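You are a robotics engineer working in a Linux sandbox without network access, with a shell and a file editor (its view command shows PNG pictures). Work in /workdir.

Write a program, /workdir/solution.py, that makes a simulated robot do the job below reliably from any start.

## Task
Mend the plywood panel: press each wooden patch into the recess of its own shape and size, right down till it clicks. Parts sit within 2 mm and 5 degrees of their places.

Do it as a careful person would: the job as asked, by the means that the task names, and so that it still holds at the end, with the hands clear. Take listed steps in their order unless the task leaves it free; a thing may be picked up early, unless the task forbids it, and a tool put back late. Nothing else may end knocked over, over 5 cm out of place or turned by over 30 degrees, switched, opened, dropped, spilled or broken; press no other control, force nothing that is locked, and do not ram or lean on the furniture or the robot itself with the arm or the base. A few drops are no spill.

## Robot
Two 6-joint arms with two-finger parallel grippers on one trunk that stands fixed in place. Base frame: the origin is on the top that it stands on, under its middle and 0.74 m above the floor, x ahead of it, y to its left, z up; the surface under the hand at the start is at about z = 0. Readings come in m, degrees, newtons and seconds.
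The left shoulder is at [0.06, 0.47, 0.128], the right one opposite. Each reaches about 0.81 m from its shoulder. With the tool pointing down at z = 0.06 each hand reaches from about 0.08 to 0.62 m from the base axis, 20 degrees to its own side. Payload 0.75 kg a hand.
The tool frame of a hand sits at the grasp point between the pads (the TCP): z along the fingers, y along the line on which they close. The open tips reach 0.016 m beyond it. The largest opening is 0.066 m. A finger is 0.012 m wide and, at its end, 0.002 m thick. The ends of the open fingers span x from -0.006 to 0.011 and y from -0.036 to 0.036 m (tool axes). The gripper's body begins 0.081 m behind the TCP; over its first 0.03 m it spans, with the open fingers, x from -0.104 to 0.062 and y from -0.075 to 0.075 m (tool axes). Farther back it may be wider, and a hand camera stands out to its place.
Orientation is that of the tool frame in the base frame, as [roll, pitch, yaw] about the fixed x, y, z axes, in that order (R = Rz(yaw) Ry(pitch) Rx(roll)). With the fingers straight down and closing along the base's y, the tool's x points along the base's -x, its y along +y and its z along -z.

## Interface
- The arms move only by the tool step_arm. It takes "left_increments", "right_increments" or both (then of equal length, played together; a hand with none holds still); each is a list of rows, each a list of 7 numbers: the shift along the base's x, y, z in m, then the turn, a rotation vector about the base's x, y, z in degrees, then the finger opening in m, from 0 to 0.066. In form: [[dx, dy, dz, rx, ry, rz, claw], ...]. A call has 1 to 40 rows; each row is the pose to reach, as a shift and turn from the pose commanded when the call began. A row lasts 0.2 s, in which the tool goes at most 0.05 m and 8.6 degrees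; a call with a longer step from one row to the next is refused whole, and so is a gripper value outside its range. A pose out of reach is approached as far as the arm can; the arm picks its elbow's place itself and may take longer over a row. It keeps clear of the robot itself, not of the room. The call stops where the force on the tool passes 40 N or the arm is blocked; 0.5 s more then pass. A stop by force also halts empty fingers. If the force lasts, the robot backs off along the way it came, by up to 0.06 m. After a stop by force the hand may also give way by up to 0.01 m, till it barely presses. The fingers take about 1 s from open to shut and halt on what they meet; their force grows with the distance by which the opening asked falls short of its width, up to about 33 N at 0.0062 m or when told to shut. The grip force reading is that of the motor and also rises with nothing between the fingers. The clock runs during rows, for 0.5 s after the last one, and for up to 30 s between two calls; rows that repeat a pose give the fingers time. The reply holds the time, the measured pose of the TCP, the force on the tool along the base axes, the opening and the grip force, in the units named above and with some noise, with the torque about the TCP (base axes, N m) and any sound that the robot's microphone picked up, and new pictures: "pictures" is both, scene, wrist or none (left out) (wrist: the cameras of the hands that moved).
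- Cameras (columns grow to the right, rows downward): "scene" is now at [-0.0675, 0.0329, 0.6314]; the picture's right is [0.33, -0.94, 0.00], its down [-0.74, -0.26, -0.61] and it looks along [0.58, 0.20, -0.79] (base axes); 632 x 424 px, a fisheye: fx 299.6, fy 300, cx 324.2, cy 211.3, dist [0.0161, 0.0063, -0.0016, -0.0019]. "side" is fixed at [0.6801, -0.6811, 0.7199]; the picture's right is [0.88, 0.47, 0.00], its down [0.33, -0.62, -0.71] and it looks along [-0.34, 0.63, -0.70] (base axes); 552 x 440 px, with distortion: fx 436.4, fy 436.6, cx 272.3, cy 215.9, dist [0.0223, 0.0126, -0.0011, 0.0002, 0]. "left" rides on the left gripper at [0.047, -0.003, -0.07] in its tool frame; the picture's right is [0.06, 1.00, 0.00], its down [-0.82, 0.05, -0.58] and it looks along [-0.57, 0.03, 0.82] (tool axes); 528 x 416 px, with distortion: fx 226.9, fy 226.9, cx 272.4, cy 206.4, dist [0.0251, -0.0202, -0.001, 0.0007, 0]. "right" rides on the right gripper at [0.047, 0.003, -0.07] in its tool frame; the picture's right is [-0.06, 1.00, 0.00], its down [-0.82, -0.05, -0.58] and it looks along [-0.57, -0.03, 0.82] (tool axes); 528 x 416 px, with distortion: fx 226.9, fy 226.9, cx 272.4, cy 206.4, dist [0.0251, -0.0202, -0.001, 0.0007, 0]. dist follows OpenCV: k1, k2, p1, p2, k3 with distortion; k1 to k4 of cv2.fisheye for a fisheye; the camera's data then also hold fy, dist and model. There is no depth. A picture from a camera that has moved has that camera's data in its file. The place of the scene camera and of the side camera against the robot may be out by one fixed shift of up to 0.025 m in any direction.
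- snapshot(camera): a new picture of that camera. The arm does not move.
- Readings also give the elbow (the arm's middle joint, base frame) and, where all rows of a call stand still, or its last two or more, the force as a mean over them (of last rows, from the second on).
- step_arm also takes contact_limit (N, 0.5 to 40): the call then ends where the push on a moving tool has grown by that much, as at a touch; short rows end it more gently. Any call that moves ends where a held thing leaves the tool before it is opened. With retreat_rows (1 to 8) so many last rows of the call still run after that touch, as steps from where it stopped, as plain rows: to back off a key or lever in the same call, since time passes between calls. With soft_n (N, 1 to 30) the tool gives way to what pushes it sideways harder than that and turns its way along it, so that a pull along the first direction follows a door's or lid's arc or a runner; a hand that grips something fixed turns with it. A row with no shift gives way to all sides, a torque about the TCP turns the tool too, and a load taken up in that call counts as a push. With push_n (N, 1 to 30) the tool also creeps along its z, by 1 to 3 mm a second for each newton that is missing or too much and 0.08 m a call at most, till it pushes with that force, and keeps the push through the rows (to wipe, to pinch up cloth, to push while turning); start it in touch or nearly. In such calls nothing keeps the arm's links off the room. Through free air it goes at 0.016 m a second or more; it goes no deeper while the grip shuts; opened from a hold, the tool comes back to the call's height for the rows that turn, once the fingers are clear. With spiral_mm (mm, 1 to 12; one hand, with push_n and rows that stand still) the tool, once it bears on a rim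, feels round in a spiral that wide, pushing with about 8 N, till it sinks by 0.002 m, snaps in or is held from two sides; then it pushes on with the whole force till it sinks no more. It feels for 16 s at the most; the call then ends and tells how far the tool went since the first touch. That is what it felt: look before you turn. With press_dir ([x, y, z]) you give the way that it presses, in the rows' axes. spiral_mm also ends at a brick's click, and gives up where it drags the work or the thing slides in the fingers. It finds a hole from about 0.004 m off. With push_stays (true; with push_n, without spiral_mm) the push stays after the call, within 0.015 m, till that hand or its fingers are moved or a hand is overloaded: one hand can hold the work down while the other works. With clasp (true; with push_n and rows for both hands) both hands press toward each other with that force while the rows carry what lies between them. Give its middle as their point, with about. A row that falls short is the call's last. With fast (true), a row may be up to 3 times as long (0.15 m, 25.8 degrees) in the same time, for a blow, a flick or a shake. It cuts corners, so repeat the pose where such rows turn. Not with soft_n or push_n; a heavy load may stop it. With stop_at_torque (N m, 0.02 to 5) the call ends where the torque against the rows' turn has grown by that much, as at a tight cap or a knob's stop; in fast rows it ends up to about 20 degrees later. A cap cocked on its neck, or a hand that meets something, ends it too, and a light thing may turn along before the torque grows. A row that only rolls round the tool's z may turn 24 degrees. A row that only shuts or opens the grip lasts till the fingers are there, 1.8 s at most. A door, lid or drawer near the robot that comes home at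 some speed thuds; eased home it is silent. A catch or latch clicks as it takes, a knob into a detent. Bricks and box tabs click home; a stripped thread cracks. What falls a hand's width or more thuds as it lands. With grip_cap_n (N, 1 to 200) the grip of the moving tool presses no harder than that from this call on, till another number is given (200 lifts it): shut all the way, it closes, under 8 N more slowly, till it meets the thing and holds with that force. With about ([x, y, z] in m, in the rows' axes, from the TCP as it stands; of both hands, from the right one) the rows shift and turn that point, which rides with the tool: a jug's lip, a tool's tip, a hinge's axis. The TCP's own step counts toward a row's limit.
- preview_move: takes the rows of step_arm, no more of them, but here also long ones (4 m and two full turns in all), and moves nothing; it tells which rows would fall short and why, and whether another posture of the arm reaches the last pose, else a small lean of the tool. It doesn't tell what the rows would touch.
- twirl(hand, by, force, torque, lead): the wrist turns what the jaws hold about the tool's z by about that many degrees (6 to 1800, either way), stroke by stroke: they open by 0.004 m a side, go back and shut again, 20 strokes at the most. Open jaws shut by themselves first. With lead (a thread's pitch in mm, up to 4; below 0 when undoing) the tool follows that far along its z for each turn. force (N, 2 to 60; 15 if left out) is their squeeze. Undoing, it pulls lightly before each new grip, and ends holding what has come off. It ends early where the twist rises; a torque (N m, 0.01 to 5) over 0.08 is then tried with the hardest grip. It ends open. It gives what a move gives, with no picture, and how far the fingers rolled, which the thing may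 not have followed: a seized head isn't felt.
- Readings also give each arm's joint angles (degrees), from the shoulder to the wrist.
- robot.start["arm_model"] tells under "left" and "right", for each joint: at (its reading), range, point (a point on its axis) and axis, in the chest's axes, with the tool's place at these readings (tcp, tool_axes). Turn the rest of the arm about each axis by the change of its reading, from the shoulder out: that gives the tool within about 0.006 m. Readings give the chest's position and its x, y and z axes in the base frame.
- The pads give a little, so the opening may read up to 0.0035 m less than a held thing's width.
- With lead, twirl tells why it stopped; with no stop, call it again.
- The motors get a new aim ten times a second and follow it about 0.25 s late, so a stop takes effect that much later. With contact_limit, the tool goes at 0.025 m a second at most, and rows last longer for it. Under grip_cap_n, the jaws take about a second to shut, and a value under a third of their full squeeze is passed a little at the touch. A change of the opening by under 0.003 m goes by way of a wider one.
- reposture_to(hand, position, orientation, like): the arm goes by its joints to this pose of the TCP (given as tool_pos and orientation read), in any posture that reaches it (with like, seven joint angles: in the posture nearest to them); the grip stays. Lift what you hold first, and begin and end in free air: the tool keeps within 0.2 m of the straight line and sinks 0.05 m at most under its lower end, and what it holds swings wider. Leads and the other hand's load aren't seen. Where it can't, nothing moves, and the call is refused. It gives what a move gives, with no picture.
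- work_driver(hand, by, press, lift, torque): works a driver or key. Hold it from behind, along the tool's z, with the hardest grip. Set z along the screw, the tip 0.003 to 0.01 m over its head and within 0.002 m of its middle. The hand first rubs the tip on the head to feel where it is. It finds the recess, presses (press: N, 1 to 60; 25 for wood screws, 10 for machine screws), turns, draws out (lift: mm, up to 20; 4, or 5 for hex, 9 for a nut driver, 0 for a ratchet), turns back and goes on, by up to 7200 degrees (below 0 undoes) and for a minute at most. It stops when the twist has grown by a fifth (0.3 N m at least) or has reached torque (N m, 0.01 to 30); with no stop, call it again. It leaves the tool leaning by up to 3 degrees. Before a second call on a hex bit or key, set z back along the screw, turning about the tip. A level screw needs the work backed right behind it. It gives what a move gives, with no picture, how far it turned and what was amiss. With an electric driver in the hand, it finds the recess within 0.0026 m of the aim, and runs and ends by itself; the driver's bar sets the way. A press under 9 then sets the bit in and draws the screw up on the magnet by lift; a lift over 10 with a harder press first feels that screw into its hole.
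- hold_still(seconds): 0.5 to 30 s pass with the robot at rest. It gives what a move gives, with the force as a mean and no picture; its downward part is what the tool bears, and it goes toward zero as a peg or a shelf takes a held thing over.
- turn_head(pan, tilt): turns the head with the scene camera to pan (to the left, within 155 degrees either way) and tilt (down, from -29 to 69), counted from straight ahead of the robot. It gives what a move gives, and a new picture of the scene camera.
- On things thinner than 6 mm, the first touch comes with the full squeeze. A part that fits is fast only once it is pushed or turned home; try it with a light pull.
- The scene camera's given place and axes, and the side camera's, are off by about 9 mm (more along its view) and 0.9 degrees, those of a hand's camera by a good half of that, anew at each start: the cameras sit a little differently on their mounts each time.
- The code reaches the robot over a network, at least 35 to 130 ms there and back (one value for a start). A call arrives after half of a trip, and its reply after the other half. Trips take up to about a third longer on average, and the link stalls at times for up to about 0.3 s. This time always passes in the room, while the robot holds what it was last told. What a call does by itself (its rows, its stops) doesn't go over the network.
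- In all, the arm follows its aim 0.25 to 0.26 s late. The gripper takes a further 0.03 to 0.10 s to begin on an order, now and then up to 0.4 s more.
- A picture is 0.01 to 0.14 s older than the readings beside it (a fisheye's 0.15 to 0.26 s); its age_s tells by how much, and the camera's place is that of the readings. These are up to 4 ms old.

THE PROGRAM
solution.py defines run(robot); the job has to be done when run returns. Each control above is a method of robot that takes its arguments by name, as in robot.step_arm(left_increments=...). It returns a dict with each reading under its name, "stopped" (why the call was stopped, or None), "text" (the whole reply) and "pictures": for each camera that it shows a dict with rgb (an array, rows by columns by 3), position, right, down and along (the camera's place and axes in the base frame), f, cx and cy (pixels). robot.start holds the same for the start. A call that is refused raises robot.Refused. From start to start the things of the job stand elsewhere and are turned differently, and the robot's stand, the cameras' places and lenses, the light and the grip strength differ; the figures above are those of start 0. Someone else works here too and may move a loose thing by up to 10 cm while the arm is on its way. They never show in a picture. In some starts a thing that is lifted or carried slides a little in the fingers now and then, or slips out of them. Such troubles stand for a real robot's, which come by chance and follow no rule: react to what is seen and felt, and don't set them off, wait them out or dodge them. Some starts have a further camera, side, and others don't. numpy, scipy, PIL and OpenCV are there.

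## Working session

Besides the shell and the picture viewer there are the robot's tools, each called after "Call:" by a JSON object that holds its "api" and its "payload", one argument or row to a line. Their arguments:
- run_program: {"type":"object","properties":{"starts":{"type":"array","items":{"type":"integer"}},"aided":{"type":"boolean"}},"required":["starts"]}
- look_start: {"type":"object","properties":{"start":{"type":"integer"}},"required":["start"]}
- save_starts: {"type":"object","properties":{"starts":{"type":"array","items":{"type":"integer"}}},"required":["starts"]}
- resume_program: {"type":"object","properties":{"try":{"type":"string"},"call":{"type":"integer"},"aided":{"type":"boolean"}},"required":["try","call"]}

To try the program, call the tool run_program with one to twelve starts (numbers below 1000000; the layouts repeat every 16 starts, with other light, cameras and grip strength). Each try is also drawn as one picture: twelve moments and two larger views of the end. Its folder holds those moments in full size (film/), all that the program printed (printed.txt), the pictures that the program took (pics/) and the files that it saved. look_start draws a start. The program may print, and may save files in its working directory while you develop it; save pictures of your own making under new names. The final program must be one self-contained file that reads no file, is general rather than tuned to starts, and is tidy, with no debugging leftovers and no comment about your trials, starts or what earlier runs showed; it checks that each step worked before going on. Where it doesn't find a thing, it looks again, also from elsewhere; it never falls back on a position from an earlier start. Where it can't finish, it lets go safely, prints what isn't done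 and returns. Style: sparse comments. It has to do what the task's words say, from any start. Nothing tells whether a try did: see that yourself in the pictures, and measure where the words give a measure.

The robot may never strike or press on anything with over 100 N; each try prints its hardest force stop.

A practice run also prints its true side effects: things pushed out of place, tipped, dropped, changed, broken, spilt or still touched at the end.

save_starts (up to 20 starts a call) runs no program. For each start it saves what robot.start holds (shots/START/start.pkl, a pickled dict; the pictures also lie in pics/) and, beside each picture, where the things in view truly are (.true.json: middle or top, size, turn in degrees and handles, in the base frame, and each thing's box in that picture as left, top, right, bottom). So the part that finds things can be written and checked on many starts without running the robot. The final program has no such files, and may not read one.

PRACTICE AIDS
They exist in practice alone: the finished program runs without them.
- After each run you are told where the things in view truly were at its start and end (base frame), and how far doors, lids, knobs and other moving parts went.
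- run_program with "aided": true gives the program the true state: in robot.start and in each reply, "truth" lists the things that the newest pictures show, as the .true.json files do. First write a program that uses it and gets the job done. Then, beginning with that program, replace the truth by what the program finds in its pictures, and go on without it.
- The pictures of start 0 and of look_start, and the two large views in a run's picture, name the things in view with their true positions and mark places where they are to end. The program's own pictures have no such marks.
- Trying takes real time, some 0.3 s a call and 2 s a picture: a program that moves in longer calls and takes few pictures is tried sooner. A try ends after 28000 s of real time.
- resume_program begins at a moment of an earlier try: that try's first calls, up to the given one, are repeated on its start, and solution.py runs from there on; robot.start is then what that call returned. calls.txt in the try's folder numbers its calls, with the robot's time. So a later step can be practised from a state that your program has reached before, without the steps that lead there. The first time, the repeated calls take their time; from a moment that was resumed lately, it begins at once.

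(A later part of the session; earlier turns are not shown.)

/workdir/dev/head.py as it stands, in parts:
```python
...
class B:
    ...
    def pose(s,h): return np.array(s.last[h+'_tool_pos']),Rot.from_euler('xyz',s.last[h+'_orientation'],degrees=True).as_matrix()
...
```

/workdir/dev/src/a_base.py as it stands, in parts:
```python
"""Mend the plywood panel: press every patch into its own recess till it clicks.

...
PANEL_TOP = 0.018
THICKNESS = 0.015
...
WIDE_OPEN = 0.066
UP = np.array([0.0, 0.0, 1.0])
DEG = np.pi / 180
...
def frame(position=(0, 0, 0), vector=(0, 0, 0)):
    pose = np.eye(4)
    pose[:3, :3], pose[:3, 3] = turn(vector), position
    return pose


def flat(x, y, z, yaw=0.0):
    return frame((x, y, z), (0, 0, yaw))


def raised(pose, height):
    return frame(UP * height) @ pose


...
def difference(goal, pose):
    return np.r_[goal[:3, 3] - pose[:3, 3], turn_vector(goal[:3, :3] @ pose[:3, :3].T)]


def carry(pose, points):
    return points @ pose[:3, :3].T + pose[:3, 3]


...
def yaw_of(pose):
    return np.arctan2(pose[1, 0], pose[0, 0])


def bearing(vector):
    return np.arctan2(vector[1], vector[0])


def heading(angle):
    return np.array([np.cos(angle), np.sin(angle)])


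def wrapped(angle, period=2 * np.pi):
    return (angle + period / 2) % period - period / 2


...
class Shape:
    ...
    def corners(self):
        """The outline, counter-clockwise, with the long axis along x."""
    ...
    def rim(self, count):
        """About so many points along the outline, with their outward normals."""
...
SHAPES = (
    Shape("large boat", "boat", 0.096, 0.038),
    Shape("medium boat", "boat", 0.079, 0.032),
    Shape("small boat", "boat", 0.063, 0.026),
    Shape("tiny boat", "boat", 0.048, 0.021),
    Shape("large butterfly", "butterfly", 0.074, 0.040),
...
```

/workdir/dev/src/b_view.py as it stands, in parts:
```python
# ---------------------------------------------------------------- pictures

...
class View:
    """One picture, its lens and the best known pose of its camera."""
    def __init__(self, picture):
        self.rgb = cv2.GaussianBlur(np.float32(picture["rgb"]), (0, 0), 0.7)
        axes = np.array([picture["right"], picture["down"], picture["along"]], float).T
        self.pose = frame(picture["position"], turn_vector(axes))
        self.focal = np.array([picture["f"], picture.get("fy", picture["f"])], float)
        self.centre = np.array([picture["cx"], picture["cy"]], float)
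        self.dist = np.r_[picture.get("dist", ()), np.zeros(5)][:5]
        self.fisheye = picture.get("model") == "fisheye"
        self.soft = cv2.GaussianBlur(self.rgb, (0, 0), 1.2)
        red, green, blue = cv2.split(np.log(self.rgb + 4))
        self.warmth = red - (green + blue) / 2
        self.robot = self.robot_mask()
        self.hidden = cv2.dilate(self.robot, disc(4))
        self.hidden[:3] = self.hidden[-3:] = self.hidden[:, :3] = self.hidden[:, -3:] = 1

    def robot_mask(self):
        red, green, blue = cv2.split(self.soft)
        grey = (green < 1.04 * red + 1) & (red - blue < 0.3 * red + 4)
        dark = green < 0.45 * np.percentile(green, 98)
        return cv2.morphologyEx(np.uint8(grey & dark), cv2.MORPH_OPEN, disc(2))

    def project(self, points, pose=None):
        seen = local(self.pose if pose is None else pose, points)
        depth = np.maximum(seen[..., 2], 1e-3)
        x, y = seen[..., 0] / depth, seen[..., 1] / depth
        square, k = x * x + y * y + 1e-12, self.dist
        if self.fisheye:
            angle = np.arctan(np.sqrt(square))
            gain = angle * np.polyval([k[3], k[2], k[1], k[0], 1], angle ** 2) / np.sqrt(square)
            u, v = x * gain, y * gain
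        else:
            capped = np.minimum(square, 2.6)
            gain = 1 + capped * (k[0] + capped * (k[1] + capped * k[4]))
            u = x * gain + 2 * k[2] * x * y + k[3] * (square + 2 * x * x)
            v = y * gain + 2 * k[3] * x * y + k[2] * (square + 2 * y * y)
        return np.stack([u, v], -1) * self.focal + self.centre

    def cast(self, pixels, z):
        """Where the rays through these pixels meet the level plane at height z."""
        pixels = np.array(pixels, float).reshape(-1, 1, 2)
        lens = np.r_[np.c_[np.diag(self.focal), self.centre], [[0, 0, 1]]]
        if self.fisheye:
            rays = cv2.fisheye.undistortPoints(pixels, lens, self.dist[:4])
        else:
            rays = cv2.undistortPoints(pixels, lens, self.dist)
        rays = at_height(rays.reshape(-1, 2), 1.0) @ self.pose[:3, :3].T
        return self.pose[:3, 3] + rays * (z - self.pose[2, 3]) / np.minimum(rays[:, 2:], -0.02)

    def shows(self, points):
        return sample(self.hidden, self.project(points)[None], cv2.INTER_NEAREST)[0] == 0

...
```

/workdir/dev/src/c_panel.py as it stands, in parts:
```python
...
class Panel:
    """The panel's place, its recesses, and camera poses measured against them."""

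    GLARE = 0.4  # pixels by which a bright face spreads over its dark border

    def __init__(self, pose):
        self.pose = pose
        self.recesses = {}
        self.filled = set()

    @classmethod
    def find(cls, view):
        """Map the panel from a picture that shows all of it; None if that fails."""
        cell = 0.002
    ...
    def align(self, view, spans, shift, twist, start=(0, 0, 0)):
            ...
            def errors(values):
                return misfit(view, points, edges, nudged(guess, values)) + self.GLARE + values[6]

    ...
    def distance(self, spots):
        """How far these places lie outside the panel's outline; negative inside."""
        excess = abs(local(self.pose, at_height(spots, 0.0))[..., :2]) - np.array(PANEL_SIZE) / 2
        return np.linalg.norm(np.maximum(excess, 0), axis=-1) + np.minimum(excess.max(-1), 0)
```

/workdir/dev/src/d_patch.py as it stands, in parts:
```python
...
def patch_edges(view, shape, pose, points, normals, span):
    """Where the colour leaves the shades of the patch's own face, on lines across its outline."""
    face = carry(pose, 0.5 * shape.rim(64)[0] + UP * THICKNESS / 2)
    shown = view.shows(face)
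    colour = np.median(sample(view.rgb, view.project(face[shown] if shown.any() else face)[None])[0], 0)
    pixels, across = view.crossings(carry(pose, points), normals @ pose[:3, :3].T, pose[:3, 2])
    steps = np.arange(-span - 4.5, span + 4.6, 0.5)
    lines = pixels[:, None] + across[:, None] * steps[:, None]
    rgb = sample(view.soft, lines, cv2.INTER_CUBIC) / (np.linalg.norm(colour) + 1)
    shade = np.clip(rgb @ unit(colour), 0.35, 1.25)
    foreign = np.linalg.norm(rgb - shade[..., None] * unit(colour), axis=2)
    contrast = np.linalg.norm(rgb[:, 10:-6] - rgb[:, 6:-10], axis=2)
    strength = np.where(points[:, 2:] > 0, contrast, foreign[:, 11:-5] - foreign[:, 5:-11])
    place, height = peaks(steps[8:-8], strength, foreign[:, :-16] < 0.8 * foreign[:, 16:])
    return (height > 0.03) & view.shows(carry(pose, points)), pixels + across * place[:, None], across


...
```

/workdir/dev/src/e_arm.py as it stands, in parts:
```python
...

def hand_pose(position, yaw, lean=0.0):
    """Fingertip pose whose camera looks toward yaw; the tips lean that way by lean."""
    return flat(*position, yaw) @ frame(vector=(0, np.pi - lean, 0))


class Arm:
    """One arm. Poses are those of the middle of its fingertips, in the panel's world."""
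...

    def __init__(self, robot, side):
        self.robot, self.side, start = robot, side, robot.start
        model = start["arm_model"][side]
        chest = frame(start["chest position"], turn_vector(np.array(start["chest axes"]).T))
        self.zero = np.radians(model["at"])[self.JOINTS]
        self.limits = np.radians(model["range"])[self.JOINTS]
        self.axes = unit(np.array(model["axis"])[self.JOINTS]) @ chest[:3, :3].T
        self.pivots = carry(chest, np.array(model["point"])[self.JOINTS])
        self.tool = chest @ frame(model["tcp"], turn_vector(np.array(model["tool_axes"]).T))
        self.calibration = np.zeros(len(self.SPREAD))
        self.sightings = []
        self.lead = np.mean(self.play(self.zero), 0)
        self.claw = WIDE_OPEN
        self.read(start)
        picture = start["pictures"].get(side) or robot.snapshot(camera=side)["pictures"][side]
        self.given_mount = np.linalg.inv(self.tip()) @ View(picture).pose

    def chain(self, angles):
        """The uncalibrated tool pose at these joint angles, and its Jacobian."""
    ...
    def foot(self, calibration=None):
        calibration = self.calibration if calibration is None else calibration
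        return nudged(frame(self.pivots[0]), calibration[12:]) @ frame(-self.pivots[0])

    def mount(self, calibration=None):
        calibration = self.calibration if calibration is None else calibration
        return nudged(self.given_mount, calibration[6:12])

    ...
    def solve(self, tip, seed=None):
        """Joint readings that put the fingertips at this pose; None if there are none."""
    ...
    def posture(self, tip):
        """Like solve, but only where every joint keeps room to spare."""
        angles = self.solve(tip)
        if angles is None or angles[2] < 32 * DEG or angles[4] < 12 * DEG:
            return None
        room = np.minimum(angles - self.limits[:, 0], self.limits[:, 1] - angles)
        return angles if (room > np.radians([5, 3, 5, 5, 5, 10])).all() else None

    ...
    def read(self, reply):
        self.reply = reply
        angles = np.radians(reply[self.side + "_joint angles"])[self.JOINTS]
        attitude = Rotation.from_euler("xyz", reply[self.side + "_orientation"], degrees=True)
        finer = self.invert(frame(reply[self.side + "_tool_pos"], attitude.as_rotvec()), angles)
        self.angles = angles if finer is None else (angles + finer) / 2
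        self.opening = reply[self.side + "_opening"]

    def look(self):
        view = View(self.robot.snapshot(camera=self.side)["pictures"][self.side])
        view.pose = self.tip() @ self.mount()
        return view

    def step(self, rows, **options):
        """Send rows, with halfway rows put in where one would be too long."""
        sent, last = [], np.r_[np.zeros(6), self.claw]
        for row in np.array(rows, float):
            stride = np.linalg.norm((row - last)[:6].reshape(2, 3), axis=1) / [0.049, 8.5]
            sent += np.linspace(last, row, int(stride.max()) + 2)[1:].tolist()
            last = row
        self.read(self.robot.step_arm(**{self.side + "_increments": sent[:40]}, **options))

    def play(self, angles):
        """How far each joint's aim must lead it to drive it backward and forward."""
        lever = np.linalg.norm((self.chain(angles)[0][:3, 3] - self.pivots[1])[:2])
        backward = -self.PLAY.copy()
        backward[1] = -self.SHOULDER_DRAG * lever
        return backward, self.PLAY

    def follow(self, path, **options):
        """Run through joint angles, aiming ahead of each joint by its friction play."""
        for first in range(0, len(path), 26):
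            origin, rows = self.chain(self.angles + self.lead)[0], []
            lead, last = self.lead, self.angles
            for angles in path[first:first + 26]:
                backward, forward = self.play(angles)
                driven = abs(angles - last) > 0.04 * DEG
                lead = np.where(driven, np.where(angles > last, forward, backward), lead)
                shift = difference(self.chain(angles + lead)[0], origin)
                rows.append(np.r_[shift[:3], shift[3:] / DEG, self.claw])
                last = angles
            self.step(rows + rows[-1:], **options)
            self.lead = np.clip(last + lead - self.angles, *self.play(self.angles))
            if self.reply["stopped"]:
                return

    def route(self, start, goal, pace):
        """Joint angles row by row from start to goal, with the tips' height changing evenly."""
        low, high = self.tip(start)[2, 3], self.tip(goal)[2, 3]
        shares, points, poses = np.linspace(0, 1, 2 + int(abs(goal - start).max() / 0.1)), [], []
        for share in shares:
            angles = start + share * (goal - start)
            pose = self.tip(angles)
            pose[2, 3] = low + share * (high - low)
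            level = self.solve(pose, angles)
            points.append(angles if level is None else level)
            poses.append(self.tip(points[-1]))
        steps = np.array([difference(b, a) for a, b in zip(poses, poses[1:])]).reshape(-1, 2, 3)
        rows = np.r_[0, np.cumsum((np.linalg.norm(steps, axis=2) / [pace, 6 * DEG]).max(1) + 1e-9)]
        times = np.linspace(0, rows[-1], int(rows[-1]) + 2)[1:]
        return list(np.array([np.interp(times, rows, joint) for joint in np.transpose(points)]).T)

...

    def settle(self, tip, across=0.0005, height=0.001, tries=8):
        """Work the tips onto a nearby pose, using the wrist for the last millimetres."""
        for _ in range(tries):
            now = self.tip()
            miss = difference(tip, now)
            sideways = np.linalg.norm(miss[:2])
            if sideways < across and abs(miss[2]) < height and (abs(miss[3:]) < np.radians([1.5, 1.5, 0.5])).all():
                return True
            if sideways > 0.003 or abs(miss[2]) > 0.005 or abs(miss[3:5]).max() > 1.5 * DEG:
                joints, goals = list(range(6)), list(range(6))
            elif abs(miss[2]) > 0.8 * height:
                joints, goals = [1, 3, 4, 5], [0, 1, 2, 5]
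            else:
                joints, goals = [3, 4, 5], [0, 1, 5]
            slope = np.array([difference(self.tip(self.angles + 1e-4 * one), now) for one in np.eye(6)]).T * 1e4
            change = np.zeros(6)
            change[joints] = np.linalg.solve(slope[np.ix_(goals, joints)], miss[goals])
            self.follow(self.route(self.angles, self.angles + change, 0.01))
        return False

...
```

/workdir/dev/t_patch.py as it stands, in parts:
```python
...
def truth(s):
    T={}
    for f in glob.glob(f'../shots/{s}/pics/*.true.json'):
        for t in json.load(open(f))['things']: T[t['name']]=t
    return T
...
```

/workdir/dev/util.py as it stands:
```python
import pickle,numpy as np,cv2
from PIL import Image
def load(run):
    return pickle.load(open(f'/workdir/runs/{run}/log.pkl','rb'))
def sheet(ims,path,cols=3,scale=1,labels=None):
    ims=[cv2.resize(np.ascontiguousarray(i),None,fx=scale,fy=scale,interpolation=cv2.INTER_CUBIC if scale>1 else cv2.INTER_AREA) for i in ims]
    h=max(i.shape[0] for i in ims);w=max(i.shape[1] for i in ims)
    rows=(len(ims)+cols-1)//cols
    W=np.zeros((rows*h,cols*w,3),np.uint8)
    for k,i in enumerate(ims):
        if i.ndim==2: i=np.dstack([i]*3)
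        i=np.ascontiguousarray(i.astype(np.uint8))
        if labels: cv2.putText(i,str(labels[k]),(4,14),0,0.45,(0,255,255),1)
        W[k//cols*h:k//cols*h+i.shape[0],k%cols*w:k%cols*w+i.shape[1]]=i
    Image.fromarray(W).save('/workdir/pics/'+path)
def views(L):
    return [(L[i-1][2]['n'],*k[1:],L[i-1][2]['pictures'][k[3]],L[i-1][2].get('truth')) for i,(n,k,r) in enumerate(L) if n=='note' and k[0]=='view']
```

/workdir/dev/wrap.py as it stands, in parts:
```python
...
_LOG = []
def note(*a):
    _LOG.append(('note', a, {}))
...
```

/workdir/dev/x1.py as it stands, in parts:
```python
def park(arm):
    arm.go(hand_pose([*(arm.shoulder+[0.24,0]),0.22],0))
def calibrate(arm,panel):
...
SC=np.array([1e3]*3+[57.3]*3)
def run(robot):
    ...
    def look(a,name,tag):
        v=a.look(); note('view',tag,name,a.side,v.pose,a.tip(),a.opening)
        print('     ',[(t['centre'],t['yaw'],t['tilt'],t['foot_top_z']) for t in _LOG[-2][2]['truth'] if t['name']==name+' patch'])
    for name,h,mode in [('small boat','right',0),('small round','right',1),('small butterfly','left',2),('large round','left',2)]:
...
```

View /workdir/pics/a1.png

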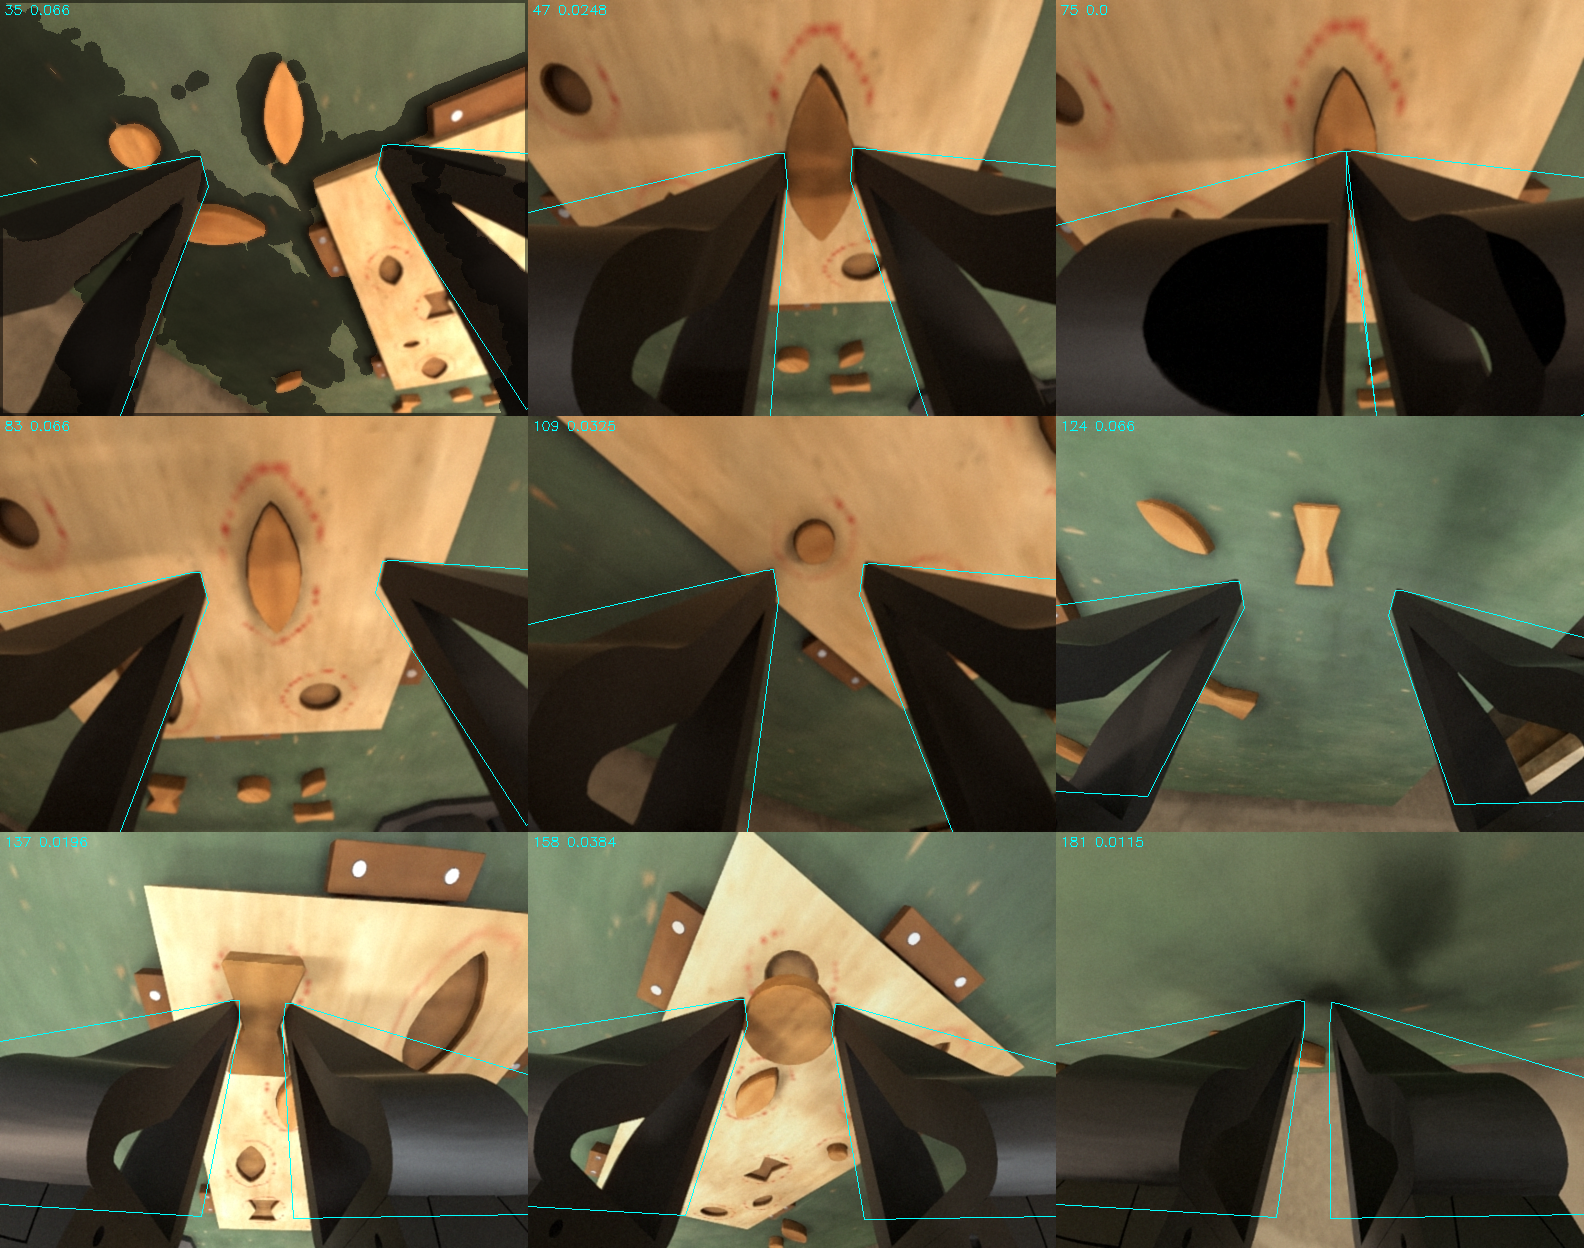

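```bash
cd /workdir/dev; python3 - <<'E'
p='/workdir/dev/src/b_view.py'; s=open(p).read()
a=s.index("        self.robot = self.robot_mask()"); b=s.index("    def project")
s=s[:a]+'''        self.hidden = np.ones(self.warmth.shape, np.uint8)
        self.hidden[3:-3, 3:-3] = 0

    def hide(self, points):
        """Leave out of account all that lies behind the convex body with these corners."""
        hull = [cv2.convexHull(np.int32(self.project(points)))]
        cv2.fillPoly(self.hidden, hull, 1)
        cv2.polylines(self.hidden, hull, True, 1, 7)

'''+s[b:]
a=s.index("    def cast"); b=s.index("    def shows")
s=s[:a]+s[b:]
open(p,'w').write(s)

p='/workdir/dev/src/a_base.py'; s=open(p).read()
s=s.replace("UP = np.array","GLARE = 0.4  # pixels by which a bright face spreads over its dark border\nUP = np.array"); open(p,'w').write(s)
p='/workdir/dev/src/c_panel.py'; s=open(p).read()
s=s.replace("    GLARE = 0.4  # pixels by which a bright face spreads over its dark border\n\n","").replace("self.GLARE","GLARE"); open(p,'w').write(s)

p='/workdir/dev/src/d_patch.py'; s=open(p).read()
s=s.replace('''    return (height > 0.03) &''','''    light = rgb.sum(2) + 0.01
    place += GLARE * np.tanh(2 * np.log(light[:, -1] / light[:, 0]))
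    return (height > 0.03) &''')
open(p,'w').write(s)

p='/workdir/dev/src/e_arm.py'; s=open(p).read()
s=s.replace('''
    def __init__(self, robot, side):''','''    FINGER = np.array([[7, 0, 0], [-6, 0, 0], [7, 3, 0], [20, 3, -60], [20, 50, -60],
                       [-11, 0, -90], [-11, 100, -80]]) / 1000

    def __init__(self, robot, side):''')
s=s.replace('''        self.lead = np.mean(self.play(self.zero), 0)
        self.claw = WIDE_OPEN
        self.read(start)
''','''        self.claw = WIDE_OPEN
        self.clicked = False
        self.read(start)
        self.goal, self.lead = self.angles, np.mean(self.play(self.angles), 0)
''')
a=s.index("        self.opening = reply["); b=s.index("    def step")
s=s[:a]+'''        self.opening = reply[self.side + "_opening"]
        self.clicked |= any(sound in str(reply.get("heard")) for sound in ("snap", "click"))

    def look(self):
        self.step([[0] * 6 + [self.claw]], pictures="wrist")
        view = View(self.reply["pictures"][self.side])
        view.pose = self.tip() @ self.mount()
        for side in (1, -1):
            view.hide(carry(self.tip(), (self.FINGER + [0, self.opening / 2, 0]) * [1, side, 1]))
        return view

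'''+s[b:]
a=s.index("    def follow"); b=s.index("    def route")
s=s[:a]+'''    def rows(self, path):
        """Rows through these joint angles, aimed ahead by the friction play, and the last lead."""
        origin, lead, rows = self.chain(self.goal + self.lead)[0], self.lead, []
        for last, angles in zip([self.goal] + path, path):
            backward, forward = self.play(angles)
            lead = np.where(abs(angles - last) > 0.04 * DEG, np.where(angles > last, forward, backward), lead)
            shift = difference(self.chain(angles + lead)[0], origin)
            rows.append(np.r_[shift[:3], shift[3:] / DEG, self.claw].tolist())
        return rows, lead

    def follow(self, path, pressing=False):
        """Run through joint angles. When pressing, the goal stays beyond what stops the hand."""
        for first in range(0, len(path), 26):
            part = path[first:first + 26]
            rows, lead = self.rows(part)
            self.step(rows + rows[-1:])
            if pressing and not self.reply["stopped"]:
                self.goal, self.lead = part[-1], lead
                continue
            self.goal, self.lead = self.angles, np.clip(part[-1] + lead - self.angles, *self.play(self.angles))
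            if self.reply["stopped"]:
                raise Setback(self.reply["stopped"])

'''+s[b:]
a=s.index("    def go"); b=s.index("    def settle")
s=s[:a]+'''    def path(self, tips, pace):
        path = [self.goal]
        for tip in tips:
            angles = self.solve(tip)
            if angles is None:
                raise Setback("a pose is out of reach")
            path += self.route(path[-1], angles, pace)
        return path[1:]

    def go(self, *tips, pace=0.025, pressing=False):
        self.follow(self.path(tips, pace), pressing)

'''+s[b:]
s=s.replace('''def hand_pose''','''class Setback(Exception):
    """A step did not work."""


def hand_pose''')
open(p,'w').write(s)
E
cat > x2.py <<'E'
def run(robot):
    arms={h:Arm(robot,h) for h in('left','right')}
    for a in arms.values(): park(a)
    r=robot.turn_head(pan=0,tilt=55); panel=Panel.find(View(r['pictures']['scene']))
    T={t['name']:t for t in robot.start['truth']}
    a=arms['left']; calibrate(a,panel); park(a)
    W=panel.pose@np.linalg.inv(flat(*T['plywood panel']['centre'][:2],PANEL_TOP,np.pi/2*np.sign(yaw_of(panel.pose))))
    def prev(g,op):
        if a.posture(g) is None or a.solve(raised(g,.08)) is None: return 'no posture '+str(None if a.solve(g) is None else np.degrees(a.solve(g)).round())
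        a.claw=op; rows=a.rows(a.path([raised(g,.08)],.05)[::-2][::-1]+a.route(a.solve(raised(g,.08)),a.solve(g),.02))[0]
        r=robot.preview_move(left_increments=rows)
        return len(rows),{k:v for k,v in r.items() if k not in('text','truth','pictures','stopped')}
    for r in (.11,.12,.13,.15,.18):
        for yaw,lean,op in ((0,0,.012),(0,0,.05),(45,0,.05),(90,0,.05),(150,0,.05),(0,-20,.012),(0,-20,.05)):
            b=-50*DEG; print('base',r,yaw,lean,op,prev(hand_pose([*(a.shoulder+r*heading(b)),.007],b+yaw*DEG,lean*DEG),op))
    for x,y in ((.08,0),(.1,0),(.12,0),(.14,0),(.074,.143)):
        for yaw in (0,-45,-90,-135,180,60):
            print('pole',x,y,yaw,prev(hand_pose(carry(a.foot(),np.array([x,y,.007])),yaw*DEG),.055))
    def show(a,tag,goal):
        r=a.reply; print('  ',tag,robot.n,r['time_s'],'z',round(a.tip()[2,3]*1e3,1),difference(a.tip(),goal)*SC,r[a.side+'_force'],r['stopped'],r.get('heard'))
    def look(a,name,tag):
        v=a.look(); note('view',tag,name,a.side,v.pose,a.tip(),a.opening)
        print('     ',[(t['centre'],t['yaw'],t['tilt'],t['foot_top_z']) for t in _LOG[-2][2]['truth'] if t['name']==name+' patch'])
    name='medium boat'; t=T[name+' patch']; P=W@flat(*t['centre'][:2],THICKNESS); y=bearing(P[:2,3]-a.shoulder)
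    for lean in range(0,60,3):
        g=hand_pose(P[:3,3],y,lean*DEG)@frame((-.006,0,0))
        if a.posture(raised(g,.03)) is not None and a.posture(g) is not None: break
    print('lean',lean,np.degrees(a.solve(g))); a.claw=.012
    a.go(raised(g,.03)); a.settle(raised(g,.006),.002,.002); show(a,'above',g); look(a,name,'low')
    a.go(raised(g,-.006),pace=.004,pressing=True); show(a,'touch',g); look(a,name,'low')
    for k in range(1,5):
        G=frame(np.r_[-heading(y)*.036*k,0])@g
        a.go(raised(G,-.006),pace=.006,pressing=True); show(a,'drag',G); look(a,name,'low')
    a.go(raised(G,.05)); show(a,'up',raised(G,.05)); look(a,name,'hover')
E
(cat src/[a-e]_*.py; sed -n '1,/^SC=/p' x1.py; cat x2.py wrap.py) > ../solution.py
cat > lay2.py <<'E'
from t_patch import *
for s in range(16):
    T=truth(s); c=np.array(T['plywood panel']['centre'][:2]); P=Panel(flat(*c,PANEL_TOP,np.pi/2)); o=f'{s} {c}'
    for sh in SHAPES:
        t=T.get(sh.name+' patch')
        if not t: o+=f'\n   missing {sh.name}'; continue
        p=np.array(t['centre'][:2]); pts=carry(flat(*p,0,t['yaw']*DEG),sh.rim(64)[0])[:,:2]
        S=min(([.06,.47],[.06,-.47]),key=lambda q:np.linalg.norm(p-q)); r=np.linalg.norm(p-S); d=P.distance(pts).min()
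        if r>.55 or r<.18 or d<.045 or np.linalg.norm(p)<.22: o+=f'\n   {sh.name} {t["centre"][:2]} r {r:.3f} axis off radial {wrapped(t["yaw"]*DEG-bearing(p-S),np.pi)/DEG:.0f} panel gap {d*1e3:.0f}'
    print(o)
E
python3 lay2.py
```

```text
0 [ 0.35 -0.08]
   medium boat [0.641, 0.06] r 0.711 axis off radial 68 panel gap 139
   small boat [0.473, -0.365] r 0.426 axis off radial 55 panel gap 29
1 [ 0.3  -0.03]
   tiny boat [0.185, 0.358] r 0.168 axis off radial 40 panel gap 148
   small round [0.221, -0.409] r 0.172 axis off radial 0 panel gap 139
2 [ 0.35 -0.03]
3 [ 0.35 -0.13]
   medium boat [0.578, 0.186] r 0.591 axis off radial -77 panel gap 109
   small boat [0.353, -0.42] r 0.297 axis off radial -50 panel gap 40
   small butterfly [0.198, 0.394] r 0.158 axis off radial -0 panel gap 270
   small round [0.156, -0.38] r 0.132 axis off radial -47 panel gap 67
4 [ 0.3  -0.08]
   medium boat [0.476, 0.178] r 0.508 axis off radial -83 panel gap 36
   tiny boat [0.074, 0.143] r 0.327 axis off radial 8 panel gap 95
   small round [0.19, -0.394] r 0.151 axis off radial 29 panel gap 74
5 [ 0.35 -0.13]
   large boat [0.506, -0.411] r 0.450 axis off radial 2 panel gap 41
   small boat [0.286, -0.418] r 0.232 axis off radial 77 panel gap 28
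   tiny boat [0.206, 0.144] r 0.357 axis off radial -30 panel gap 33
   small round [0.227, -0.395] r 0.183 axis off radial 56 panel gap 25
6 [ 0.35 -0.13]
   large boat [0.629, -0.389] r 0.575 axis off radial -29 panel gap 117
   medium boat [0.62, 0.12] r 0.660 axis off radial 72 panel gap 120
   small round [0.185, -0.447] r 0.127 axis off radial -63 panel gap 88
7 [ 0.35 -0.13]
   large boat [0.435, -0.441] r 0.376 axis off radial -88 panel gap 35
   medium boat [0.59, 0.179] r 0.605 axis off radial 54 panel gap 106
   small butterfly [0.13, 0.357] r 0.133 axis off radial 8 panel gap 246
   small round [0.176, -0.482] r 0.117 axis off radial -6 panel gap 123
8 [ 0.3  -0.03]
   small boat [0.141, -0.357] r 0.139 axis off radial 14 panel gap 75
   small butterfly [0.204, 0.407] r 0.157 axis off radial -25 panel gap 178
9 [ 0.3  -0.13]
   small round [0.209, -0.412] r 0.160 axis off radial -20 panel gap 42
10 [ 0.3  -0.08]
   medium boat [0.594, 0.251] r 0.577 axis off radial -11 panel gap 182
   tiny boat [0.096, 0.191] r 0.281 axis off radial 53 panel gap 71
   small round [0.177, -0.503] r 0.122 axis off radial -0 panel gap 183
11 [ 0.3  -0.03]
   large boat [0.568, -0.25] r 0.554 axis off radial -68 panel gap 115
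   small round [0.151, -0.265] r 0.224 axis off radial 32 panel gap 19
12 [ 0.35 -0.03]
   tiny boat [0.151, 0.142] r 0.340 axis off radial 7 panel gap 67
   large butterfly [0.552, 0.144] r 0.590 axis off radial 33 panel gap 45
   small round [0.108, -0.344] r 0.135 axis off radial -73 panel gap 138
13 [ 0.35 -0.13]
   large boat [0.465, -0.43] r 0.407 axis off radial -68 panel gap 29
   medium round [0.286, -0.413] r 0.233 axis off radial 51 panel gap 38
   small round [0.189, -0.519] r 0.138 axis off radial 62 panel gap 154
14 [0.3  0.02]
   small boat [0.219, -0.255] r 0.267 axis off radial -87 panel gap 27
   tiny boat [0.186, 0.434] r 0.131 axis off radial 39 panel gap 172
   small round [0.092, -0.193] r 0.279 axis off radial -82 panel gap 78
15 [ 0.35 -0.08]
   medium boat [0.595, 0.23] r 0.586 axis off radial -89 panel gap 118
   tiny boat [0.146, 0.146] r 0.335 axis off radial 44 panel gap 64
   small butterfly [0.164, 0.353] r 0.157 axis off radial -10 panel gap 184
```

Call:
{"api": "run_program", "payload": {
  "starts": [0],
  "aided": true
}}

```text
start 0: the program ran to its end; ended at 78 s after 105 calls; force stops 0; side effects: none; picture: runs/007_start0/film.png
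truly, at the start (base frame, m): large boat patch middle [0.564, -0.307, 0.008], turned -31.0 degrees; small round patch middle [0.23, -0.389, 0.008], turned -51.0 degrees; small butterfly patch middle [0.275, 0.369, 0.008], turned 8.0 degrees; tiny boat patch middle [0.28, 0.276, 0.008], turned -122.0 degrees; large round patch middle [0.351, 0.288, 0.008], turned -70.0 degrees; medium round patch middle [0.574, -0.389, 0.008], turned 75.0 degrees; small boat patch middle [0.473, -0.365, 0.008], turned -111.0 degrees; medium boat patch middle [0.641, 0.06, 0.008], turned -147.0 degrees; large butterfly patch middle [0.462, 0.292, 0.008], turned 68.0 degrees; plywood panel middle [0.35, -0.08, 0.009], turned -90.0 degrees
truly, at the end (base frame, m): large boat patch middle [0.564, -0.307, 0.008], turned -31.0 degrees; small round patch middle [0.23, -0.389, 0.008], turned -51.0 degrees; small butterfly patch middle [0.275, 0.369, 0.008], turned 8.0 degrees; tiny boat patch middle [0.28, 0.276, 0.008], turned -122.0 degrees; large round patch middle [0.351, 0.288, 0.008], turned -70.0 degrees; medium round patch middle [0.574, -0.389, 0.008], turned 75.0 degrees; small boat patch middle [0.473, -0.365, 0.008], turned -111.0 degrees; medium boat patch middle [0.641, 0.06, 0.008], turned -147.0 degrees; large butterfly patch middle [0.462, 0.292, 0.008], turned 68.0 degrees; plywood panel middle [0.35, -0.08, 0.009], turned -90.0 degrees
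robot's body; short by 0.008 m and 0.0 degrees; no clear posture reaches the last pose from here; it does with the tool turned by [-11.0, 10.0, 1.0] degrees about the base axes)"})
pole 0.1 0 60 (12, {'left hand would fall short': "row 12 (row 12: the arm would meet the robot's body; short by 0.016 m and 0.0 degrees; no clear posture reaches the last pose from here; it does with the tool turned by [-13.0, 7.0, 1.0] degrees about the base axes)"})
pole 0.12 0 0 (11, {'every row is in reach': ''})
pole 0.12 0 -45 (11, {'every row is in reach': ''})
pole 0.12 0 -90 (13, {'every row is in reach': ''})
pole 0.12 0 -135 (17, {'every row is in reach': ''})
pole 0.12 0 180 (20, {'every row is in reach': ''})
pole 0.12 0 60 (11, {'every row is in reach': ''})
pole 0.14 0 0 (11, {'every row is in reach': ''})
pole 0.14 0 -45 (11, {'every row is in reach': ''})
pole 0.14 0 -90 (13, {'every row is in reach': ''})
pole 0.14 0 -135 (17, {'every row is in reach': ''})
pole 0.14 0 180 (20, {'every row is in reach': ''})
pole 0.14 0 60 (11, {'every row is in reach': ''})
pole 0.074 0.143 0 (10, {'every row is in reach': ''})
pole 0.074 0.143 -45 (10, {'every row is in reach': ''})
pole 0.074 0.143 -90 (13, {'every row is in reach': ''})
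pole 0.074 0.143 -135 (17, {'every row is in reach': ''})
pole 0.074 0.143 180 (20, {'every row is in reach': ''})
pole 0.074 0.143 60 (11, {'every row is in reach': ''})
lean 39 [34.05 57.23 42.68  2.9  41.84  0.23]
   above 92 60.2 z 36.8 [-0.15  0.32 18.03 -0.25 -1.48 -0.21] [23.2, -14.6, -4.0] None None
      [([0.641, 0.06, 0.008], -147.0, 0, [0.0, 0.015])]
   touch 94 63.2 z 19.3 [-0.32 -1.95  0.51 -0.53  0.08  0.34] [-26.2, 16.8, 1.6] None None
      [([0.641, 0.06, 0.008], -147.0, 0, [0.0, 0.015])]
   drag 96 66.2 z 28.2 [ 2.9  -3.35  9.38 -0.99 -0.7   0.32] [23.5, -15.4, -3.0] None None
      [([0.641, 0.06, 0.008], -147.0, 0, [0.0, 0.015])]
   drag 98 68.9 z 29.2 [ 1.5  -1.76 10.41 -0.97 -0.72  0.4 ] [19.0, -13.1, -3.9] None None
      [([0.641, 0.06, 0.008], -147.0, 0, [0.0, 0.015])]
   drag 100 71.8 z 28.2 [ 1.07 -1.81  9.45 -1.13 -0.72  0.12] [15.9, -12.4, -3.8] None None
      [([0.641, 0.06, 0.008], -147.0, 0, [0.0, 0.015])]
   drag 102 74.7 z 27.6 [ 1.6  -3.02  8.8  -1.23 -0.9   0.41] [14.0, -9.2, -5.0] None None
      [([0.641, 0.06, 0.008], -147.0, 0, [0.0, 0.015])]
   up 104 76.9 z 82.6 [ 1.36 -3.06 13.85 -0.84 -0.69  0.38] [-2.1, 0.4, -9.0] None None
      [([0.641, 0.06, 0.008], -147.0, 0, [0.0, 0.015])]
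real 112 cpu 5
```

```bash
cd /workdir/dev; cut -c1-190 ../runs/007_start0/printed.txt | sed "s/{'every row is in reach': ''}/ok/; s/left hand would fall short//" | head -56; cat > t_log.py <<'E'
from t_panel import *
L=load(sys.argv[1]); lo,hi=map(int,sys.argv[2:4])
for n,k,r in L:
    if 'n' in r and lo<=r['n']<=hi and n=='step_arm':
        h='left' if 'left_increments' in k else 'right'; rows=np.array(k[h+'_increments'])
        print(r['n'],h[0],r['time_s'],len(rows),rows[-1]*[1e3,1e3,1e3,1,1,1,1e3],np.array(r[h+'_tool_pos'])*1e3,r[h+'_joint angles'],r[h+'_force'],r[h+'_opening'],r['stopped'] or '',r.get('heard',''))
E
python3 t_log.py 007_start0 80 104
```

```text
left 598 0.98 [-11.6   -8.69   0.86   0.78  -2.62  -1.78] reach [ 0.03  3.05  2.87  0.38  0.08 -0.18]
left 569 0.96 [ 1.16 -3.26 -2.17  0.33 -0.33  0.11] reach [-4.31 -2.73 -4.23 -0.03  1.08 -0.27]
left 225 0.89 [ 3.81 -4.48  0.11  0.22  0.22 -0.17] reach [ 2.2  -0.71  1.66 -0.33  0.12  0.08]
left 421 0.98 [ 1.07  1.16  1.39 -0.05  0.18  0.12] reach [-0.33 -1.29  1.53  0.56 -0.58 -0.11]
left 348 0.97 [-1.29 -0.3   0.1   0.04  0.01  0.2 ] reach [ 1.98  2.16 -3.01  0.55 -0.18  0.33]
left 276 0.95 [ 1.41 -0.38  1.03  0.09  0.34 -0.02] reach [-2.69  0.71 -3.73  0.93  0.06 -0.13]
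left 583 0.92 [-0.1   0.23  0.41 -0.03 -0.03 -0.02] reach [-2.14 -2.16 -1.69  0.08  0.36  0.41]
[  0.86   0.13   0.06  -2.88  -0.95  -0.28   2.11   4.71  -1.57   0.07   0.14  -0.03 -18.45 -11.7    0.03   0.05   0.03  -0.1 ]
base 0.11 0 0 0.012 (10, {'': "row 6, 7, 8, 9, 10 (row 6: the arm would meet the robot's body; short by 0.016 m and 1.0 degrees; no clear posture reaches the last p
base 0.11 0 0 0.05 (10, {'': "row 6, 7, 8, 9, 10 (row 6: the arm would meet the robot's body; short by 0.016 m and 1.0 degrees; no clear posture reaches the last po
base 0.11 45 0 0.05 (8, {'': "row 4, 5, 6, 7, 8 (row 4: the arm would meet the robot's body; short by 0.016 m and 1.0 degrees; no clear posture reaches the last pos
base 0.11 90 0 0.05 (9, {'': "row 4, 5, 6, 7, 8, 9 (row 4: the arm would meet the robot's body; short by 0.004 m and 1.0 degrees; no clear posture reaches the last 
base 0.11 150 0 0.05 (14, {'': "row 10, 11, 12, 13, 14 (row 10: the arm would meet the robot's body; short by 0.015 m and 1.0 degrees; no clear posture reaches the 
base 0.11 0 -20 0.012 (10, {'': "row 6, 7, 8, 9, 10 (row 6: the arm would meet the robot's body; short by 0.015 m and 1.0 degrees; no clear posture reaches the last
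base 0.11 0 -20 0.05 (10, {'': "row 6, 7, 8, 9, 10 (row 6: the arm would meet the robot's body; short by 0.015 m and 1.0 degrees; no clear posture reaches the last 
base 0.12 0 0 0.012 (10, {'': "row 6, 7, 8, 9, 10 (row 6: the arm would meet the robot's body; short by 0.016 m and 1.0 degrees; no clear posture reaches the last p
base 0.12 0 0 0.05 (10, {'': "row 6, 7, 8, 9, 10 (row 6: the arm would meet the robot's body; short by 0.016 m and 1.0 degrees; no clear posture reaches the last po
base 0.12 45 0 0.05 (8, {'': "row 4, 5, 6, 7, 8 (row 4: the arm would meet the robot's body; short by 0.016 m and 1.0 degrees; no clear posture reaches the last pos
base 0.12 90 0 0.05 (9, {'': "row 5, 6, 7, 8, 9 (row 5: the arm would meet the robot's body; short by 0.018 m and 1.0 degrees; no clear posture reaches the last pos
base 0.12 150 0 0.05 (14, {'': "row 11, 12, 13, 14 (row 11: the arm would meet the robot's body; short by 0.015 m and 0.0 degrees; no clear posture reaches the last
base 0.12 0 -20 0.012 (10, {'': "row 6, 7, 8, 9, 10 (row 6: the arm would meet the robot's body; short by 0.013 m and 1.0 degrees; no clear posture reaches the last
base 0.12 0 -20 0.05 (10, {'': "row 6, 7, 8, 9, 10 (row 6: the arm would meet the robot's body; short by 0.013 m and 1.0 degrees; no clear posture reaches the last 
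base 0.13 0 0 0.012 (10, {'': "row 8, 9, 10 (row 8: the arm would meet the robot's body; short by 0.009 m and 0.0 degrees; no clear posture reaches the last pose fr
base 0.13 0 0 0.05 (10, {'': "row 8, 9, 10 (row 8: the arm would meet the robot's body; short by 0.009 m and 0.0 degrees; no clear posture reaches the last pose fro
base 0.13 45 0 0.05 (8, {'': "row 4, 5, 6, 7, 8 (row 4: the arm would meet the robot's body; short by 0.016 m and 1.0 degrees; no clear posture reaches the last pos
base 0.13 90 0 0.05 (9, {'': "row 5, 6, 7, 8, 9 (row 5: the arm would meet the robot's body; short by 0.014 m and 1.0 degrees; no clear posture reaches the last pos
base 0.13 150 0 0.05 (14, {'': "row 12, 13, 14 (row 12: the arm would meet the robot's body; short by 0.007 m and 0.0 degrees; no clear posture reaches the last pos
base 0.13 0 -20 0.012 (10, ok)
base 0.13 0 -20 0.05 (10, ok)
base 0.15 0 0 0.012 (10, ok)
base 0.15 0 0 0.05 (10, ok)
base 0.15 45 0 0.05 (8, {'': "row 4, 5, 6, 7, 8 (row 4: the arm would meet the robot's body; short by 0.012 m and 1.0 degrees; no clear posture reaches the last pos
base 0.15 90 0 0.05 (9, {'': "row 5, 6, 7, 8, 9 (row 5: the arm would meet the robot's body; short by 0.013 m and 1.0 degrees; no clear posture reaches the last pos
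base 0.15 150 0 0.05 (14, {'': "row 14 (row 14: the arm would meet the robot's body; short by 0.005 m and 0.0 degrees; no clear posture reaches the last pose from h
base 0.15 0 -20 0.012 (10, ok)
base 0.15 0 -20 0.05 (10, ok)
base 0.18 0 0 0.012 (10, ok)
base 0.18 0 0 0.05 (10, ok)
base 0.18 45 0 0.05 (8, {'': "row 8 (row 8: the arm would meet the robot's body; short by 0.012 m and 0.0 degrees; no clear posture reaches the last pose from here;
base 0.18 90 0 0.05 (9, {'': "row 9 (row 9: the arm would meet the robot's body; short by 0.004 m and 0.0 degrees; no clear posture reaches the last pose from here;
base 0.18 150 0 0.05 (14, ok)
base 0.18 0 -20 0.012 (10, ok)
base 0.18 0 -20 0.05 (10, ok)
pole 0.08 0 0 (12, ok)
pole 0.08 0 -45 (12, {'': "row 10, 11, 12 (row 10: the arm would meet the robot's body; short by 0.006 m and 0.0 degrees; no clear posture reaches the last pose fro
pole 0.08 0 -90 (13, {'': "row 10, 11, 12, 13 (row 10: the arm would meet the robot's body; short by 0.014 m and 0.0 degrees; no clear posture reaches the last pose
pole 0.08 0 -135 (17, {'': "row 16, 17 (row 16: the arm would meet the robot's body; short by 0.01 m and 0.0 degrees; no clear posture reaches the last pose from he
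pole 0.08 0 180 (20, {'': "row 15, 16, 17, 18, 19, 20 (row 15: the arm would meet the robot's body; short by 0.006 m and 1.0 degrees; no clear posture reaches the l
pole 0.08 0 60 (12, {'': "row 9, 10, 11, 12 (row 9: the arm would meet the robot's body; short by 0.006 m and 0.0 degrees; no clear posture reaches the last pose fr
pole 0.1 0 0 (12, ok)
pole 0.1 0 -45 (12, ok)
pole 0.1 0 -90 (13, {'': "row 13 (row 13: the arm would meet the robot's body; short by 0.014 m and 0.0 degrees; no clear posture reaches the last pose from here; i
pole 0.1 0 -135 (17, ok)
pole 0.1 0 180 (20, {'': "row 18, 19, 20 (row 18: the arm would meet the robot's body; short by 0.008 m and 0.0 degrees; no clear posture reaches the last pose from
pole 0.1 0 60 (12, {'': "row 12 (row 12: the arm would meet the robot's body; short by 0.016 m and 0.0 degrees; no clear posture reaches the last pose from here; it
pole 0.12 0 0 (11, ok)
84 l 52.3 26 [ 342.6  -395.67 -174.32  -11.45  -38.48  -30.97   12.  ] [637.6  70.9  53.4] [34.0, 56.3, 0.0, 40.0, 3.0, 46.4, 0.1] [-26.8, 17.3, -1.2] 0.0117  
85 l 53.5 3 [ -1.71   1.31 -28.76   0.24   0.43   0.32  12.  ] [638.7  69.8  33.3] [34.0, 57.8, 0.0, 41.0, 3.2, 43.7, -0.1] [6.1, -4.5, 5.5] 0.0117  
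86 l 54.4 2 [ 1.55 -0.88 34.6  -1.34 -1.87  0.13 12.  ] [638.3  70.5  34.6] [33.9, 57.4, 0.0, 41.5, 3.5, 43.7, -0.3] [20.1, -14.5, -4.7] 0.0117  
87 l 55.4 2 [ 1.26 -1.79  4.74 -0.96 -0.48  0.26 12.  ] [639.  70.  40.] [33.9, 56.4, 0.0, 42.9, 3.6, 42.1, 0.1] [30.1, -20.3, -2.2] 0.0117  
88 l 56.3 2 [ -1.66   1.29 -35.8    1.58   1.84  -0.27  12.  ] [638.2  71.   32.7] [33.9, 56.7, 0.0, 43.7, 3.5, 41.3, 0.1] [-23.8, 16.0, 1.0] 0.0117  
89 l 57.3 2 [ 0.95 -0.58  4.83  0.5  -0.16  0.06 12.  ] [639.4  72.1  35.1] [34.0, 57.1, 0.0, 42.1, 2.7, 43.1, 0.4] [-27.3, 18.6, 0.0] 0.0117  
90 l 58.3 2 [ 3.02 -4.05 43.63 -2.38 -2.95 -0.36 12.  ] [641.1  69.5  46.6] [34.0, 56.6, 0.0, 41.4, 3.2, 43.2, 0.0] [-4.1, 2.3, -8.4] 0.0117  
91 l 59.2 2 [ -4.42   3.55 -48.29   2.37   3.01   0.3   12.  ] [638.3  69.4  34.2] [34.2, 56.8, 0.0, 43.1, 2.8, 41.6, 0.3] [6.8, -4.6, 4.8] 0.0117  
92 l 60.2 2 [ 4.48 -1.   47.38 -1.69 -3.37  0.17 12.  ] [639.   70.9  49.8] [34.2, 54.9, 0.0, 44.4, 2.2, 41.1, 0.3] [23.2, -14.6, -4.0] 0.0117  
93 l 61.0 1 [ 0.  0.  0.  0.  0.  0. 12.] [639.   70.9  49.9] [34.2, 54.9, 0.0, 44.4, 2.2, 41.1, 0.3] [21.4, -13.9, -3.5] 0.0117  
94 l 63.2 8 [ -1.68   0.17 -47.64   1.07   3.26   0.23  12.  ] [639.1  68.5  32.7] [34.2, 57.3, 0.0, 42.6, 3.0, 41.6, 0.8] [-26.2, 16.8, 1.6] 0.0117  
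95 l 64.0 1 [ 0.  0.  0.  0.  0.  0. 12.] [639.2  68.6  32.7] [34.2, 57.3, 0.0, 42.6, 2.9, 41.6, 0.8] [-22.6, 15.4, 1.3] 0.0117  
96 l 66.2 8 [-26.5   19.69  34.65  -1.59  -2.57   0.5   12.  ] [612.9  88.1  40.8] [34.1, 47.0, 0.0, 61.2, 3.1, 32.4, 0.6] [23.5, -15.4, -3.0] 0.0117  
97 l 66.9 1 [ 0.  0.  0.  0.  0.  0. 12.] [612.9  88.2  40.9] [34.1, 47.0, 0.0, 61.3, 3.1, 32.2, 0.6] [21.3, -15.0, -3.2] 0.0117  
98 l 68.9 7 [-29.48  21.27  -4.17   0.21   0.09   0.33  12.  ] [582.3 110.9  41.9] [34.1, 39.1, 0.0, 76.0, 3.0, 25.5, 0.7] [19.0, -13.1, -3.9] 0.0117  
99 l 69.6 1 [ 0.  0.  0.  0.  0.  0. 12.] [582.2 111.   42. ] [34.1, 39.1, 0.0, 76.1, 3.0, 25.5, 0.7] [18.3, -12.7, -4.1] 0.0117  
100 l 71.8 8 [-29.55  21.14  -3.93   0.21   0.08   0.26  12.  ] [552.5 131.6  40.7] [34.0, 32.8, 0.0, 87.9, 4.0, 19.8, -0.4] [15.9, -12.4, -3.8] 0.0117  
101 l 72.6 1 [ 0.  0.  0.  0.  0.  0. 12.] [552.5 131.7  40.7] [34.0, 32.8, 0.0, 87.9, 4.0, 19.8, -0.4] [16.0, -12.2, -4.3] 0.0117  
102 l 74.7 8 [-29.61  21.05  -3.7    0.21   0.08   0.21  12.  ] [523.8 151.4  39.8] [34.2, 27.3, 0.0, 98.1, 3.1, 14.9, 0.8] [14.0, -9.2, -5.0] 0.0117  
103 l 75.5 1 [ 0.  0.  0.  0.  0.  0. 12.] [523.6 151.3  39.9] [34.2, 27.3, 0.0, 98.2, 3.3, 14.9, 0.6] [11.0, -8.6, -6.2] 0.0117  
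104 l 76.9 4 [-0.79 -1.32 60.43 -0.4  -0.18 -0.41 12.  ] [522.6 150.3  95. ] [34.3, 22.0, 0.0, 94.6, 2.5, 24.1, 1.2] [-2.1, 0.4, -9.0] 0.0117  
```

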